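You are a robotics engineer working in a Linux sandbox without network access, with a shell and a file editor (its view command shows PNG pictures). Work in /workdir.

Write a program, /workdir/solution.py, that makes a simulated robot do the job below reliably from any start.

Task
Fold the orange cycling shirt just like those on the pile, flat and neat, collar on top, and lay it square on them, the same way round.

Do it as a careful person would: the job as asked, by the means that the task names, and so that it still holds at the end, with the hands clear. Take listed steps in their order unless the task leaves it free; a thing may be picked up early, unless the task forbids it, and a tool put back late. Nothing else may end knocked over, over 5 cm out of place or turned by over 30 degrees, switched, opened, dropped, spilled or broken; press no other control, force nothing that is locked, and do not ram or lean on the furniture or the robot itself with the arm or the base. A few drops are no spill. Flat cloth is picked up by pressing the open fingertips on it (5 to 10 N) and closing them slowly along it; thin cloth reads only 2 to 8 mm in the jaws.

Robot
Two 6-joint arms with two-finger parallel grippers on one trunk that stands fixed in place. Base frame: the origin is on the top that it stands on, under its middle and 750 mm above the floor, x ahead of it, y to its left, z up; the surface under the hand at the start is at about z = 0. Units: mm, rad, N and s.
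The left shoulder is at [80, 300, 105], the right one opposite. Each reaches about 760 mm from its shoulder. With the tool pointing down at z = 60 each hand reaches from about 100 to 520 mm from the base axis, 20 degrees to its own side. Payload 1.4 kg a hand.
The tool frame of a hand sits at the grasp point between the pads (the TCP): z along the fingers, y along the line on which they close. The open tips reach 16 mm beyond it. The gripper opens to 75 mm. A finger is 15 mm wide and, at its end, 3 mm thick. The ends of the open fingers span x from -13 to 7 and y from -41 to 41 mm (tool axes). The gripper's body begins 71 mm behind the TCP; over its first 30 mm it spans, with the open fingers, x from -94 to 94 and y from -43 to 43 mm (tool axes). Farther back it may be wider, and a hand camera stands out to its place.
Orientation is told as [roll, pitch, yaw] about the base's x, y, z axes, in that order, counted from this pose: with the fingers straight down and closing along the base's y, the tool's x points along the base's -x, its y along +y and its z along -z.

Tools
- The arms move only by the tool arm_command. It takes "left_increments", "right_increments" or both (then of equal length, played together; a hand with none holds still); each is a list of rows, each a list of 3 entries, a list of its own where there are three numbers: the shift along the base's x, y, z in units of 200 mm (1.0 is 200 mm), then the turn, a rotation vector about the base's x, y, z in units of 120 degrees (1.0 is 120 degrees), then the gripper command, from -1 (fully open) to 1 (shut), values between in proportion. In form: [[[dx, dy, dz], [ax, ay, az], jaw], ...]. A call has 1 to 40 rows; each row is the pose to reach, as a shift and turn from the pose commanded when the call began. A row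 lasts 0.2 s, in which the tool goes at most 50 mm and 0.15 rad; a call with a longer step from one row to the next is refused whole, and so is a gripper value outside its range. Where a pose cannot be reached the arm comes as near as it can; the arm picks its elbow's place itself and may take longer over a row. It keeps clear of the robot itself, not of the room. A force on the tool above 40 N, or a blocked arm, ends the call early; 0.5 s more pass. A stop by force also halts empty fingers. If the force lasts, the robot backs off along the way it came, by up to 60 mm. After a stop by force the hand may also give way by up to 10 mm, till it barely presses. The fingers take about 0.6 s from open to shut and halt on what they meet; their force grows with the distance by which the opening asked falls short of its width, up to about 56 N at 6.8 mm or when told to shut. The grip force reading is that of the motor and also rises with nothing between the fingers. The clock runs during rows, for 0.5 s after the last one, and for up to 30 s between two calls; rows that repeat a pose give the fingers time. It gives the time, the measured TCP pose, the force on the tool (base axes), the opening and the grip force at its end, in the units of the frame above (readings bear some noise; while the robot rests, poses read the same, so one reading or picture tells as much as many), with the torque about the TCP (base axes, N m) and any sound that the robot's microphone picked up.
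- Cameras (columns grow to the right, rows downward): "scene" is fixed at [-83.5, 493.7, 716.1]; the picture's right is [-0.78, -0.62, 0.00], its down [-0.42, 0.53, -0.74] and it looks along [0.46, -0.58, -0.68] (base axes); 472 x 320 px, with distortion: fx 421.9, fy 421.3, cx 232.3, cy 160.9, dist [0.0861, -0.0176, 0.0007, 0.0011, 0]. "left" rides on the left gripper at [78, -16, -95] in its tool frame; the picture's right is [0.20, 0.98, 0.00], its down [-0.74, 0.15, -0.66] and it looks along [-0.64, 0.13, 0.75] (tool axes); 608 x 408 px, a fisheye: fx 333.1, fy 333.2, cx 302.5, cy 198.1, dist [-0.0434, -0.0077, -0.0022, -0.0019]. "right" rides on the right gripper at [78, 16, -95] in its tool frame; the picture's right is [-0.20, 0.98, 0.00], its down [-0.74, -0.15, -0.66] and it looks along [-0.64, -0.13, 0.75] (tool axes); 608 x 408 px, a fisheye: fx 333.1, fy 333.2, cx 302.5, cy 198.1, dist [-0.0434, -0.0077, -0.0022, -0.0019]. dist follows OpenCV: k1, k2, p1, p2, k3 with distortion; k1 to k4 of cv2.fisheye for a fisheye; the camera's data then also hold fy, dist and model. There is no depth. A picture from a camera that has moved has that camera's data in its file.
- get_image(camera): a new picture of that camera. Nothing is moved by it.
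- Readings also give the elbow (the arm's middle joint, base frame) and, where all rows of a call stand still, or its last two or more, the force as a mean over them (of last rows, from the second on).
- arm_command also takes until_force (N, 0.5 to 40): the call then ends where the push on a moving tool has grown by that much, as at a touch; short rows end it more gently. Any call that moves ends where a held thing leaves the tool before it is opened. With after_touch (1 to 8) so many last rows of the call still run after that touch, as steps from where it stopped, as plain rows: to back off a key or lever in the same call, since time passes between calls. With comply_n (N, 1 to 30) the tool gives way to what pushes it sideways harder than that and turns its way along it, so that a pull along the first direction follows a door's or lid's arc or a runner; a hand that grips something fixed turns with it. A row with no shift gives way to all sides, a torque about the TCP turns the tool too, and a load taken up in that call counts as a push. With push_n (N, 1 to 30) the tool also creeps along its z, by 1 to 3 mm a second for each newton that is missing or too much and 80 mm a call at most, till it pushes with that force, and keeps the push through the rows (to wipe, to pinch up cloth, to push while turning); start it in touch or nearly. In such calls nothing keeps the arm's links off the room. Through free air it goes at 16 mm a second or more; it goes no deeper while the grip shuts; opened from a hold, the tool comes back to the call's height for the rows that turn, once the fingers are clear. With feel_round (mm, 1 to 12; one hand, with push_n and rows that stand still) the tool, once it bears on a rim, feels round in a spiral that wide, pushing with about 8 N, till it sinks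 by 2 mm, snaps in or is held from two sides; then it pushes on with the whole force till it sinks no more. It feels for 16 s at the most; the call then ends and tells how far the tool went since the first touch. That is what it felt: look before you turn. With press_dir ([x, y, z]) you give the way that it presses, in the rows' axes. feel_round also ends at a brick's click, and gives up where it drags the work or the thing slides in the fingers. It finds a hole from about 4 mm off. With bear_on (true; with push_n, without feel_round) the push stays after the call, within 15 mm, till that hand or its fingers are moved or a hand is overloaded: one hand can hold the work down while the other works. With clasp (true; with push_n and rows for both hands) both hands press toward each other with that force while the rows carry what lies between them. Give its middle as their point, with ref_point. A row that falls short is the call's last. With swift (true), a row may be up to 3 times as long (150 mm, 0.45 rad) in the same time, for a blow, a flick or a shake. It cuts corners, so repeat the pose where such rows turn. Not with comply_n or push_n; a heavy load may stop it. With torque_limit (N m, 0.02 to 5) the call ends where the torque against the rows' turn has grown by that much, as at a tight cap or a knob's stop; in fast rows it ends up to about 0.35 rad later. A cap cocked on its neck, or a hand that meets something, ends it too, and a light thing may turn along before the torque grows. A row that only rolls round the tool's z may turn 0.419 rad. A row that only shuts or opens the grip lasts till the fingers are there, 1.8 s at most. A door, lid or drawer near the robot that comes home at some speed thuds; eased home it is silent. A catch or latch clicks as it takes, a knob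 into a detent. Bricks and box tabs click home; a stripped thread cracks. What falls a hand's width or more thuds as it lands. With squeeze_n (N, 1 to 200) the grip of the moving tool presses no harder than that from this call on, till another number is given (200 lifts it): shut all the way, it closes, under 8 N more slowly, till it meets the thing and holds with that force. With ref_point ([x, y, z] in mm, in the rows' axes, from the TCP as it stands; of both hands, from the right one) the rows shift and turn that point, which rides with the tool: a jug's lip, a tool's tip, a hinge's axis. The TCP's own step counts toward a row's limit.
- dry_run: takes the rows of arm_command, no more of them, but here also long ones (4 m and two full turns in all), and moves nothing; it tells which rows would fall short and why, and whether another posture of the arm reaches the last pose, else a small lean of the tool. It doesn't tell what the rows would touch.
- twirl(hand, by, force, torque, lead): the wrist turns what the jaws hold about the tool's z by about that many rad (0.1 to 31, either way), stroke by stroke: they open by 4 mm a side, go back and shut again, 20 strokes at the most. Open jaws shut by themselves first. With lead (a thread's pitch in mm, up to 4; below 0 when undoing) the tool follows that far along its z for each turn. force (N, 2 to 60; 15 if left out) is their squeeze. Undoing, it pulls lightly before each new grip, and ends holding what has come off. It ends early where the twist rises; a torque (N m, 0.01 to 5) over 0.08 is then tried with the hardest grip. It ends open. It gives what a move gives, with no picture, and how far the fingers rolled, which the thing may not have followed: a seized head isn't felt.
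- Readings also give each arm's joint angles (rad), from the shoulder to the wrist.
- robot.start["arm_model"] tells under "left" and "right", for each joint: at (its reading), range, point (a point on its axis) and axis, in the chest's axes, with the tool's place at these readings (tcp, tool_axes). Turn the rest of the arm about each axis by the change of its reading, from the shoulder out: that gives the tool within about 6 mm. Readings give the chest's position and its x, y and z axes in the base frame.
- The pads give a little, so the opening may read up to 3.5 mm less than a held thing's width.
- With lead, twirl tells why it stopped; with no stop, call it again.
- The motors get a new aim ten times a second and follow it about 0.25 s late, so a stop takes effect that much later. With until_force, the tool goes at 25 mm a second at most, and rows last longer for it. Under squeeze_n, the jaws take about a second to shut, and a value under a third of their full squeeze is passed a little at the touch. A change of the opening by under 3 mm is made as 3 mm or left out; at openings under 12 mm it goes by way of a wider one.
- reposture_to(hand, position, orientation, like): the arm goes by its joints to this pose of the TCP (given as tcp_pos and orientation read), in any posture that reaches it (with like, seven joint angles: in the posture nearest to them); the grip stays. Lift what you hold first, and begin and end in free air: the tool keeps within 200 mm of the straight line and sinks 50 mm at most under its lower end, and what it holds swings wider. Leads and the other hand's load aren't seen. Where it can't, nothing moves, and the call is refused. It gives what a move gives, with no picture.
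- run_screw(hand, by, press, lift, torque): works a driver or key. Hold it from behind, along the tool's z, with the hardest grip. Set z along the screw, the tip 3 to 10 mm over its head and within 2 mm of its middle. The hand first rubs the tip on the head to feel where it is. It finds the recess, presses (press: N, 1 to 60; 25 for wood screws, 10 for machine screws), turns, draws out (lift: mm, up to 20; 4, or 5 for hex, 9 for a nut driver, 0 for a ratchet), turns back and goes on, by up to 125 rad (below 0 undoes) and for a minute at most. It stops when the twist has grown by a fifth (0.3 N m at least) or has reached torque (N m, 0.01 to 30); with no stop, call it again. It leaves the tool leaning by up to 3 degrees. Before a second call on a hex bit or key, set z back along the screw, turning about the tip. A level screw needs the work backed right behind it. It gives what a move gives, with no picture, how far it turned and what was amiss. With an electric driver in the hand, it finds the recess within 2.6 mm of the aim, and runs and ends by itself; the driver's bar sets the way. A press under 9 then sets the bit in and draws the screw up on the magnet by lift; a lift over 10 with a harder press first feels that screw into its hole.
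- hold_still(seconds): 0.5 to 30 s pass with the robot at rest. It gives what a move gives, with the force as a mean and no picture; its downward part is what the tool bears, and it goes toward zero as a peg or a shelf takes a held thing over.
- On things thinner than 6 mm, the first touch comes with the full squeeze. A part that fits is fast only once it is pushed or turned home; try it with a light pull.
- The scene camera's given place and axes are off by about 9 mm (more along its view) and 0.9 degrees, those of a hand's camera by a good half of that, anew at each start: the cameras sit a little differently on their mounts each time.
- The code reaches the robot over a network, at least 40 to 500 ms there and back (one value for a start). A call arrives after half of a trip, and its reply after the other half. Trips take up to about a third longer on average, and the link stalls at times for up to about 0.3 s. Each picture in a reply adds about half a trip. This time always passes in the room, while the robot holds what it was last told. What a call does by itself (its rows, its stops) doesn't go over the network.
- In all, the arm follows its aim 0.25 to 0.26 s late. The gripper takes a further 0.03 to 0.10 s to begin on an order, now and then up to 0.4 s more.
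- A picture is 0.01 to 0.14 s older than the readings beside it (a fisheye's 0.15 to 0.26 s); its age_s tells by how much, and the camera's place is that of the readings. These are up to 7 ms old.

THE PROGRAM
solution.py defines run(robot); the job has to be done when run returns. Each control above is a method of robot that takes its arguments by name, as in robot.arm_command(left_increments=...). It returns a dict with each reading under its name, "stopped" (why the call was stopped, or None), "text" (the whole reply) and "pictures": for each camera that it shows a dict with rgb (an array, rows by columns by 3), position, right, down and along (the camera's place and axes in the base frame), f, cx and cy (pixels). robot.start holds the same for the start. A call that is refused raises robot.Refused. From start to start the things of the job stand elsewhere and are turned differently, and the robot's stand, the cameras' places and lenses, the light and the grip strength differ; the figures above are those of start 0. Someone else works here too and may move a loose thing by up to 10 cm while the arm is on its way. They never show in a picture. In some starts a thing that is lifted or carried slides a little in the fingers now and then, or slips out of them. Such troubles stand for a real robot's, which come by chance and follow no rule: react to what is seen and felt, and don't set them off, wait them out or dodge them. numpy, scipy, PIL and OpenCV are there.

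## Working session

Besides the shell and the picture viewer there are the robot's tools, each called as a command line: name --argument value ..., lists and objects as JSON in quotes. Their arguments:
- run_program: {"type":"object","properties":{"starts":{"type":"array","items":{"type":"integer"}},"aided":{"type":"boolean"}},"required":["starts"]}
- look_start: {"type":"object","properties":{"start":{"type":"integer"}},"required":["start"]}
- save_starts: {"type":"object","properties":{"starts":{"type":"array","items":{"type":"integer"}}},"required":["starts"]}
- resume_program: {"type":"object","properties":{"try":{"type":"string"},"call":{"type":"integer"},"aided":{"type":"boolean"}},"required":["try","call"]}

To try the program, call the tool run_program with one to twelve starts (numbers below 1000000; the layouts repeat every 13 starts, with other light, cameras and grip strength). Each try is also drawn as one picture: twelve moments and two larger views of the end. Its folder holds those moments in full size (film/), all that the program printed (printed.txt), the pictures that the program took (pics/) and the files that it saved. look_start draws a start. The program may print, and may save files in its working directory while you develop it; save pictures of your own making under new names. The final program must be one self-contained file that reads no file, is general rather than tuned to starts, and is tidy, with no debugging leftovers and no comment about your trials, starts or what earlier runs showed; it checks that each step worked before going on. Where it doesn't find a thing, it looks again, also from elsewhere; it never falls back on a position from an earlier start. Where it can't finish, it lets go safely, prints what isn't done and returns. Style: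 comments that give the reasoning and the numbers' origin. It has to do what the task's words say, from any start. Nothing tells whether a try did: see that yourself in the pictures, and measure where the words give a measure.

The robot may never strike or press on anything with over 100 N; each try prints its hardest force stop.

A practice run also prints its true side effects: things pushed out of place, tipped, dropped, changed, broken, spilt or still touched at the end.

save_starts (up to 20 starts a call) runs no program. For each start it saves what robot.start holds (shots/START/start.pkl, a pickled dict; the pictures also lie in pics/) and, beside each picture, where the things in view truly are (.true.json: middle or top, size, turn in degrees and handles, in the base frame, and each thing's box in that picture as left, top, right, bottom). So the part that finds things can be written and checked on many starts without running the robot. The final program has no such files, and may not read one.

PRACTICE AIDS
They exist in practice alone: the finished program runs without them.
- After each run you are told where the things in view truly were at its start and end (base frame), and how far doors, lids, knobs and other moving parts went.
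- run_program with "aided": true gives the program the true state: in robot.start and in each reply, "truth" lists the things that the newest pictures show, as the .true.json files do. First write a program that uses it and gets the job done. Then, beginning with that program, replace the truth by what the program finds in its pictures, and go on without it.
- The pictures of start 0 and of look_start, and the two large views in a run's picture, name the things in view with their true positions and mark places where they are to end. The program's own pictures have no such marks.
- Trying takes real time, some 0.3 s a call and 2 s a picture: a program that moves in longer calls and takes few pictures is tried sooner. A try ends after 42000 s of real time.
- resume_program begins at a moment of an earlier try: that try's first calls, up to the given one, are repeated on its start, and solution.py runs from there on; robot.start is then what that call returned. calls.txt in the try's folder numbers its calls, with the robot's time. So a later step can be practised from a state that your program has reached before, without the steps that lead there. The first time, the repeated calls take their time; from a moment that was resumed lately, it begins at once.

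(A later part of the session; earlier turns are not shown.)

View /workdir/dev/m.png

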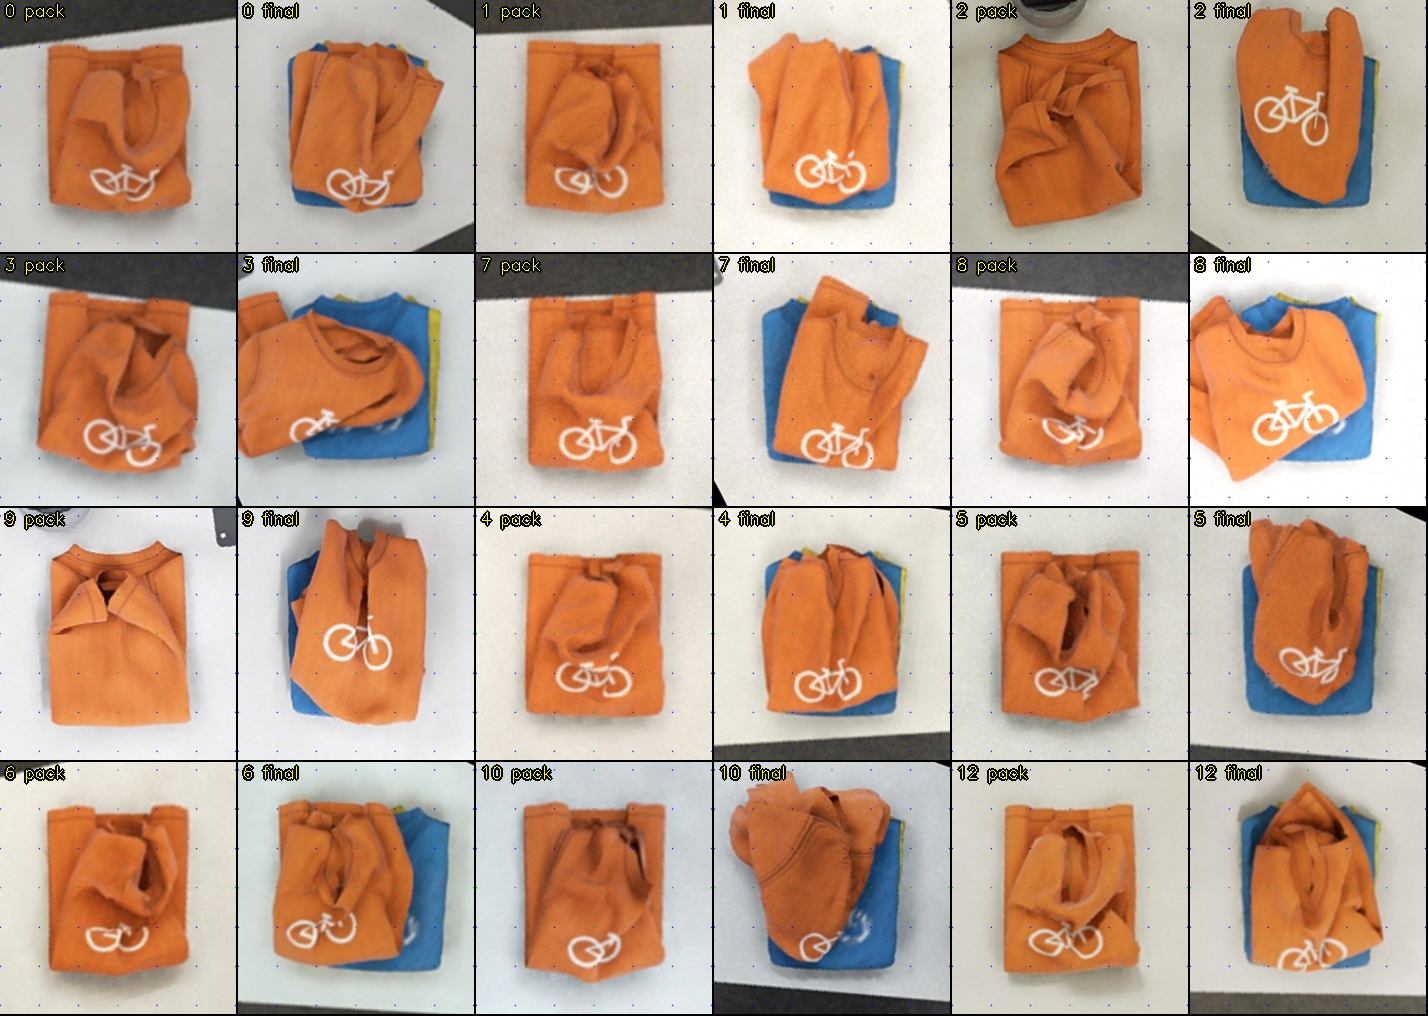

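```bash
cd /workdir; ls; wc -l src/*.py old/src13/*.py old/src12/*.py dev/*.py; cat build.sh; cat src/a_base.py
```

```text
build.sh
dev
log.txt
old
pics
runs
shots
solution.py
src
start0
views.pkl
   393 src/a_base.py
   220 src/b_see.py
    75 src/c_pile.py
   518 src/d_job.py
   390 old/src13/a_base.py
   220 old/src13/b_see.py
    75 old/src13/c_pile.py
   621 old/src13/d_job.py
    80 old/src13/hooks.py
     5 old/src13/var.py
   390 old/src12/a_base.py
   220 old/src12/b_see.py
    75 old/src12/c_pile.py
   633 old/src12/d_job.py
    80 old/src12/hooks.py
    15 dev/c1.py
    11 dev/c2.py
    23 dev/c3.py
    45 dev/cal.py
    34 dev/cal2.py
    37 dev/cal3.py
    56 dev/cloth.py
    13 dev/clr.py
    55 dev/clr2.py
    22 dev/clr3.py
    42 dev/clrfit.py
     7 dev/clrfit2.py
    22 dev/e1.py
    43 dev/e2.py
    37 dev/e3.py
   101 dev/e4.py
    50 dev/e5.py
    39 dev/e6.py
    82 dev/fake.py
    83 dev/hooks.py
   233 dev/lib.py
    20 dev/map.py
    14 dev/map2.py
     7 dev/map3.py
    38 dev/mast.py
    20 dev/mast2.py
    11 dev/mont.py
    10 dev/reach.py
    13 dev/search.py
    11 dev/show.py
     8 dev/summ.py
     7 dev/t.py
    17 dev/tcal.py
    23 dev/tpile.py
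     5 dev/var.py
    27 dev/viz.py
    71 dev/x11.py
  5347 total
cat src/a_base.py src/b_see.py src/c_pile.py src/d_job.py dev/hooks.py dev/var.py > solution.py
import itertools

import cv2
import numpy as np
from scipy.ndimage import map_coordinates
from scipy.optimize import least_squares
from scipy.spatial import cKDTree
from scipy.spatial.transform import Rotation

HANDS = ("left", "right")
DOWN = np.diag([-1.0, 1.0, -1.0])   # tool axes at orientation [0, 0, 0]
TIP = np.array([-3.0, 0.0, 16.0])   # middle of the fingertips in the tool frame
OPENING = 75.0


class Trouble(Exception):
    """A step has failed in a way that the program cannot mend."""


def note(*words):
    pass


# ---------------------------------------------------------------- geometry

def unit(v):
    v = np.asarray(v, float)
    return v / (np.linalg.norm(v) + 1e-12)


def turn(vector):
    return Rotation.from_rotvec(vector).as_matrix()


def turn_vector(matrix):
    return Rotation.from_matrix(matrix).as_rotvec()


def bearing(v):
    return np.arctan2(v[1], v[0])


def toward(angle):
    return np.array([np.cos(angle), np.sin(angle)])


def wrap(angle):
    return (angle + np.pi) % (2 * np.pi) - np.pi


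def at(xy, z):
    return np.array([xy[0], xy[1], z], float)


def normal(v):
    return np.array([-v[1], v[0]])


def limit(v, most):
    return v * min(1.0, most / (np.linalg.norm(v) + 1e-12))


class Frame:
    """A garment's own axes on the table: u from collar to hem, v to the left of that."""

    def __init__(self, origin, angle):
        self.origin, self.angle = np.array(origin, float), float(angle)
        self.axes = np.array([toward(angle), toward(angle + np.pi / 2)])

    def world(self, uv):
        return self.origin + np.asarray(uv, float) @ self.axes

    def local(self, xy):
        return (np.asarray(xy, float) - self.origin) @ self.axes.T

    def moved(self, uv, by=0.0):
        return Frame(self.world(uv), self.angle + by)

    def seen(self, other):
        """The shift and turn that lead from this frame to the other."""
        return self.local(other.origin), wrap(other.angle - self.angle)

    def between(self, other, share, turned):
        return Frame(self.origin + (other.origin - self.origin) * share, self.angle + turned)


def edge_distance(points, polygon):
    """Distance of each point from an anticlockwise polygon, positive outside."""
    side = np.roll(polygon, -1, 0) - polygon
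    d = points[:, None] - polygon
    t = np.clip((d * side).sum(-1) / (side * side).sum(-1), 0, 1)
    r = d - t[..., None] * side
    i = (r * r).sum(-1).argmin(1)
    r, side = r[np.arange(len(points)), i], side[i]
    return np.hypot(*r.T) * np.sign(r[:, 0] * side[:, 1] - r[:, 1] * side[:, 0])


def box(length, width):
    return np.array([(-1, -1), (1, -1), (1, 1), (-1, 1)]) * [length / 2, width / 2]


def along_line(corners, step=4.0):
    """Evenly spaced points on a line through the given corners."""
    corners = np.asarray(corners, float)
    s = np.r_[0, np.cumsum(np.linalg.norm(np.diff(corners, axis=0), axis=1))]
    t = np.linspace(0, s[-1], max(2, int(s[-1] / step)))
    return np.c_[np.interp(t, s, corners[:, 0]), np.interp(t, s, corners[:, 1])]


# ---------------------------------------------------------------- the arms

def aim_at(xy, z, heading, lean=(0, 0)):
    """A goal for the fingertips: their place, the bearing along which they close and the way they point."""
    return at(xy, z), heading, unit(at(lean, -1))


class Arm:
    """One arm: its kinematics and the errors of its readings.

    Postures (q) are true joint angles, that is readings plus `offsets`; only `move`
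    turns them into commands."""

    JOINTS = [0, 1, 3, 4, 5, 6]     # the third entry of the readings is no joint
    STIFFNESS = np.array([80, 80, 80, 10, 10, 10.0])    # N m per rad
    # Spheres that wrap the base, the upper arm, the forearm, the wrist and the hand, fitted to the
    # places where dry_run reports that one arm meets the other. The hand's are given in tool axes.
    HAND = np.array([(-75, 0, -108), (-42, 52, -102), (-42, -52, -102), (88, 24, -112), (42, 15, -110), (-15, 0, -50.0), TIP])
    BODY = np.array([(x, y, -85.0) for x in (-90, -30, 30) for y in (-40, 40)])
    RADII = np.array([57, 55, 55, 55, 55, 45, 45, 32, 46, 33, 33, 14, 11, 11, 9, 8, 15, 5])

    def __init__(self, robot, hand):
        self.robot, self.hand, self.reading, self.other = robot, hand, robot.start, None
        self.side = 1 if hand == "left" else -1     # the arms are mirror images
        model = robot.start["arm_model"][hand]
        chest = np.array(robot.start["chest position"], float)
        self.q0 = np.array(model["at"])[self.JOINTS]
        self.points = np.array(model["point"])[self.JOINTS] + chest
        self.axes = np.array([unit(a) for a in np.array(model["axis"])[self.JOINTS]])
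        self.cross = np.array([np.cross(np.eye(3), a) for a in self.axes])
        self.tcp0 = np.array(model["tcp"]) + chest
        self.tool0 = Rotation.from_matrix(np.array(model["tool_axes"]).T).as_matrix()
        self.base = self.points[0, :2]
        ranges = np.array(model["range"])[self.JOINTS]
        self.low, self.high = ranges[:, 0] + 0.08, ranges[:, 1] - 0.08
        self.low[2] = 0.75          # a nearly straight arm follows its aim badly
        if hand == "right":
            self.low[0] = -0.36     # a bicycle's handlebar overhangs the table beside this elbow
        self.offsets = np.zeros(6)
        self.rest = np.array([max(-0.5, self.low[0] + 0.15), -0.1, 1.5, 1.3, np.pi / 2, 0.0])
        self.resting_spheres = self.spheres(*self.chain(self.rest))
        self.mount = np.zeros(6)    # the camera's turn and shift on its mount, in tool axes
        self.aim, self.opening = self.read_pose(), OPENING
        picture = robot.start["pictures"][hand]
        place, tool = self.aim
        self.lens = {k: v for k, v in picture.items() if k != "rgb"}
        self.camera = tool.T @ (picture["position"] - place)
        self.camera_axes = np.array([picture["right"], picture["down"], picture["along"]]) @ tool

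    def read(self, what):
        return np.array(self.reading[f"{self.hand}_{what}"], float)

    def read_pose(self):
        return self.read("tcp_pos"), Rotation.from_euler("xyz", self.read("orientation")).as_matrix() @ DOWN

    def posture(self):
        return self.read("joint angles")[self.JOINTS] + self.offsets

    def reach(self, xy):
        return np.linalg.norm(np.asarray(xy) - self.base, axis=-1)

    def chain(self, q):
        """TCP, tool axes, and a point and the axis of each joint."""
        R, t, points, axes = np.eye(3), np.zeros(3), [], []
        for point, axis, K, d in zip(self.points, self.axes, self.cross, q - self.q0):
            points.append(R @ point + t)
            axes.append(R @ axis)
            step = np.eye(3) + np.sin(d) * K + (1 - np.cos(d)) * K @ K
            t, R = t + R @ (point - step @ point), R @ step
        return R @ self.tcp0 + t, R @ self.tool0, np.array(points), np.array(axes)

    def tip(self, q=None):
        place, tool = self.chain(self.posture() if q is None else q)[:2]
        return place + tool @ TIP, tool

    def spheres(self, place, tool, points, axes):
        shoulder, elbow, forearm, wrist = points[1:5]
        ahead, outward = unit(forearm - elbow), self.side * axes[4]
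        crank = elbow + 89 * np.cross(ahead, axes[2])
        return np.vstack([at(self.base, 40), np.linspace(shoulder, elbow, 4), crank, (crank + forearm) / 2 - 35 * ahead,
                          forearm - 70 * ahead, (2 * forearm + wrist) / 3, wrist + 31 * outward, wrist - 38 * outward,
                          place + self.HAND * [1, -self.side, 1] @ tool.T])

    def misfit(self, q, goal, level):
        """How badly a posture meets a goal, and the middles of the arm's spheres.

        The place counts most; the fingers point as asked where reach and room allow. `level`
        keeps both tips equally high, or as unequally as the goal has them, as a pinch needs."""
        place, tool, points, axes = self.chain(q)
        elbow, spheres = points[2], self.spheres(place, tool, points, axes)
        body = place + np.vstack([self.BODY, self.camera]) @ tool.T
        # Clearances from the arm's base, the mast's wide foot and its pole at which dry_run finds
        # the way free, plus 10 mm; and the hand and wrist stay well over what the fingertips touch.
        floor = min(goal[0][2], 60) + 48
        crowding = [*(112 - self.reach(body[:, :2])), *(76 - np.hypot(np.hypot(*body[:, :2].T), np.maximum(body[:, 2] - 105, 0))),
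                    (30 + self.RADII - np.hypot(*spheres[:, :2].T)).max(), floor - body[:, 2].min(),
                    floor + (self.RADII - spheres[:, 2])[5:11].max(), 32 - gaps(spheres, self.other.resting_spheres).min()]
        # The elbow stays over the table, clear of the room behind it.
        crowding += [0.5 * max(0, abs(elbow[1]) - 260) - 30 - elbow[0]]
        slope = np.clip(goal[2][:2] @ toward(goal[1]), -0.2, 0.2)
        return np.r_[3 * (place + tool @ TIP - goal[0]), 40 * wrap(bearing(tool[:, 1]) - goal[1]), (40 if level else 20) * (tool[:, 2] - goal[2]),
                     (150 if level else 0) * (tool[2, 1] - slope), np.maximum(crowding, 0)], spheres

    def guess(self, goal):
        azimuth = bearing(goal[0][:2] - self.base)
        return np.r_[-self.side * azimuth, self.q0[1:5], -self.side * wrap(azimuth + np.pi / 2 - goal[1])]

    def pressed(self, q, newtons):
        """The aim that makes the soft joints press the fingertips straight down from posture q."""
        _, _, points, axes = self.chain(q)
        torques = np.cross(axes, self.tip(q)[0] - points)[:, 2] * -newtons / 1000
        return q + torques / self.STIFFNESS

    def aimed_posture(self):
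        q = self.posture() - self.offsets
        for _ in range(6):
            place, tool, points, axes = self.chain(q)
            J = np.vstack([np.cross(axes, place - points).T, 200 * axes.T])
            error = np.r_[self.aim[0] - place, 200 * turn_vector(self.aim[1] @ tool.T)]
            q = q + np.linalg.solve(J.T @ J + 10 * np.eye(6), J.T @ error)
        return q + self.offsets

    def row_count(self, a, b, step, swing):
        """How many rows lead from posture a to b, each of `step` mm and `swing` rad at most."""
        poses = [self.chain(a + (b - a) * f)[:2] for f in np.linspace(0, 1, 9)]
        return int(np.ceil(8 * max(max(np.linalg.norm(p[0] - o[0]) / step, np.linalg.norm(turn_vector(p[1] @ o[1].T)) / swing)
                                   for o, p in zip(poses, poses[1:]))))

    def clearance(self, way):
        """The least gap to the other arm, as that stands now, on a way through these postures."""
        other = self.other.spheres(*self.other.chain(self.other.posture()))
        return min(gaps(self.spheres(*self.chain(q)), other).min()
                   for a, b in zip(way, way[1:]) for q in np.linspace(a, b, 13)[1:])

    def travel(self, goal, opening=None):
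        """A quick move through free air: straight, or else round the other arm by the best of some
        detours, outward or upward. Such rows cut corners, so the last posture is repeated."""
        now = self.posture()
        ways = [[now, goal]]
        if self.clearance(ways[0]) < 30:
            for q in (now, goal):
                swung = np.r_[max(q[0] - 0.35, min(q[0], -0.2)), q[1:]]
                moved = [shifted({self: q}, [x, self.side * y, z])[self] for x, y, z in ((0, 70, 30), (60, 50, 30), (0, 40, 90), (0, 170, 30))]
                ways += [[now, via, goal] for via in [swung] + moved]
        way = max(ways, key=lambda way: min(self.clearance(way), 30))
        stopped = move({self: way[1:] + [goal]}, 125, opening, swift=True)
        if stopped:
            raise Trouble(f"the {self.hand} arm was stopped on its way ({stopped})")

    def park(self):
        """Drawn up and swung outward, out of the other arm's way and view."""
        if np.abs(self.posture() - self.rest).max() > 0.2:
            self.travel(self.rest)

    def view_posture(self, points, side=0):
        """The high posture whose camera sees the points best. The wrist is rolled far over, to
        either `side`, since only then the camera looks down past the fingers."""
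        free = free_field(self.hand, 14)
        best, now = None, self.posture()
        swings = np.arange(max(-1.0, self.low[0] + 0.1), 1.6, 0.06)
        c, s = np.cos(swings)[:, None], -self.side * np.sin(swings)[:, None]
        x, y = (points - self.base).T
        swung = np.stack([c * x + s * y + self.base[0], c * y - s * x + self.base[1], 0 * c * x], -1)
        for shoulder, elbow in ((-0.15, 0.95), (0.0, 0.9), (0.25, 0.78), (0.1, 1.1), (0.5, 0.78)):
            for yaw, roll in ((0.55, 1.3), (0.35, 1.6), (0.3, 1.9), (0.1, 1.95), (-0.1, 1.95)):
                for way in (side,) if side else (1, -1):
                    q = np.array([0, shoulder, elbow, 1.43, np.pi / 2 - way * yaw, way * roll])
                    place, tool = self.chain(q)[:2]
                    eye = place + tool @ self.camera
                    seen = pick(free, project(self.lens, (swung - eye) @ tool @ self.camera_axes.T))
                    steep = (eye[2] / np.linalg.norm(swung - eye, axis=-1)).min(1)
                    score = 4 * seen.mean(1) + steep - 0.015 * abs(q[5] - now[5])
                    for hand_part in (eye, place + tool @ [44, 0, -165.0]):
                        dx, dy = hand_part[:2] - self.base
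                        ahead = self.base[0] + c[:, 0] * dx - s[:, 0] * dy
                        score -= ahead < 170        # keeps the hand well ahead of the mast
                    if not best or score.max() > best[0]:
                        best = score.max(), np.r_[swings[score.argmax()], q[1:]]
        return best[1]

    def picture(self):
        return View(self.robot.get_image(camera=self.hand)["pictures"][self.hand], self)

    def look(self, points, side=0):
        self.travel(self.view_posture(np.asarray(points, float), side), opening=0)
        return self.picture()


def gaps(left, right):
    return np.linalg.norm(left[:, None] - right, axis=-1) - Arm.RADII[:, None] - Arm.RADII


def solve(goals, near, level, steady=12):
    """The postures, for one arm or both, that best meet their goals, and what is left of the misfit."""
    arms = list(goals)

    def misfit(x):
        errors, spheres = zip(*(arm.misfit(q, goals[arm], level) for arm, q in zip(arms, x.reshape(-1, 6))))
        if len(arms) == 2:
            # The spheres fit to 15 mm, and each arm may stray by nearly 10.
            # Staying near the last postures keeps the way from there clear as well.
            errors += (np.maximum((40 if level else 32) - gaps(*spheres), 0).ravel(), steady * (x - first))
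        return np.concatenate(errors)

    low, high, first = (np.concatenate(x) for x in zip(*((arm.low, arm.high, near[arm]) for arm in arms)))
    fit = least_squares(misfit, np.clip(first, low + 1e-3, high - 1e-3), bounds=(low, high), ftol=1e-4, xtol=1e-4, max_nfev=40)
    return dict(zip(arms, fit.x.reshape(-1, 6))), np.sqrt(2 * fit.cost)


def shifted(postures, by, level=False):
    """The postures with the fingertips moved by so much (all alike, or a row for each arm) and the
    hands turned no more than they must."""
    goals = {}
    for (arm, q), step in zip(postures.items(), np.broadcast_to(by, (len(postures), 3))):
        tip, tool = arm.tip(q)
        goals[arm] = tip + step, bearing(tool[:, 1]), tool[:, 2]
    return solve(goals, postures, level)[0]


def through(*steps):
    """The ways that lead through these postures."""
    return {arm: [step[arm] for step in steps] for arm in steps[0]}


def plan(ways, level=1):
    """Each arm's postures through its goals, the first `level` of them level, with the jaws
    whichever way round suits the whole way best. Also gives the worst misfit."""
    best = None
    for flips in itertools.product((0, np.pi), repeat=len(ways)):
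        steps, worst = [], 0
        for i, step in enumerate(zip(*ways.values())):
            goals = {arm: (tip, heading + flip, pointing) for arm, flip, (tip, heading, pointing) in zip(ways, flips, step)}
            near = steps[-1] if steps else {arm: solve({arm: goal}, {arm: arm.guess(goal)}, True)[0][arm] for arm, goal in goals.items()}
            postures, cost = solve(goals, near, i < level, 12 if steps else 0)
            steps.append(postures)
            worst = max(worst, cost * (1.5 if i < level else 1))
            if best and worst > best[1]:
                break
        else:
            best = through(*steps), worst
    return best


def move(ways, step, opening=None, touching=False, swift=False):
    """Leads one arm or both through their postures, in time with each other and in rows of `step` mm
    at most. `opening` may be a list, with one for each posture. Returns why the robot stopped, or None."""
    arms = list(ways)
    now = [arm.aimed_posture() for arm in arms]
    openings = np.broadcast_to(arms[0].opening if opening is None else opening, len(ways[arms[0]]))
    jaws, rows = arms[0].opening if np.ndim(opening) else openings[0], []
    for goals, wanted in zip(zip(*ways.values()), openings):
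        n = max(1, *(arm.row_count(a, b, step, 0.39 if swift else 0.13) for arm, a, b in zip(arms, now, goals)))
        rows += [([a + (b - a) * i / n for a, b in zip(now, goals)], jaws + (wanted - jaws) * i / n) for i in range(1, n + 1)]
        now, jaws = goals, wanted
    for first in range(0, len(rows), 40):
        increments, aims = {arm.hand + "_increments": [] for arm in arms}, {}
        for postures, jaws in rows[first:first + 40]:
            for arm, q in zip(arms, postures):
                place, tool = aims[arm] = arm.chain(q - arm.offsets)[:2]
                increments[arm.hand + "_increments"].append(
                    [((place - arm.aim[0]) / 200).tolist(), (turn_vector(tool @ arm.aim[1].T) / np.radians(120)).tolist(),
                     float(np.clip(1 - 2 * jaws / OPENING, -1, 1))])
        try:
            reading = arms[0].robot.arm_command(**increments, swift=swift)
        except arms[0].robot.Refused as refusal:
            return str(refusal)
        stopped = reading["stopped"]
        for arm, (place, tool) in aims.items():
            arm.reading, arm.opening = reading, jaws
            got, got_tool = arm.read_pose()
            note("moved", arm, rows, (place, tool), swift)
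            if reading["stopped"]:
                arm.aim = got, got_tool
            elif touching:
                arm.aim = place, tool
            else:
                # Joint friction explains up to 15 mm. Beyond that the robot has held the arm
                # back, to keep it clear of itself, and has moved its aim.
                arm.aim = got + limit(place - got, 15.0), turn(limit(turn_vector(tool @ got_tool.T), 0.06)) @ got_tool
                if np.linalg.norm(place - got) > 40:
                    stopped = f"the {arm.hand} hand fell short"
        if stopped:
            return stopped
    return None
```

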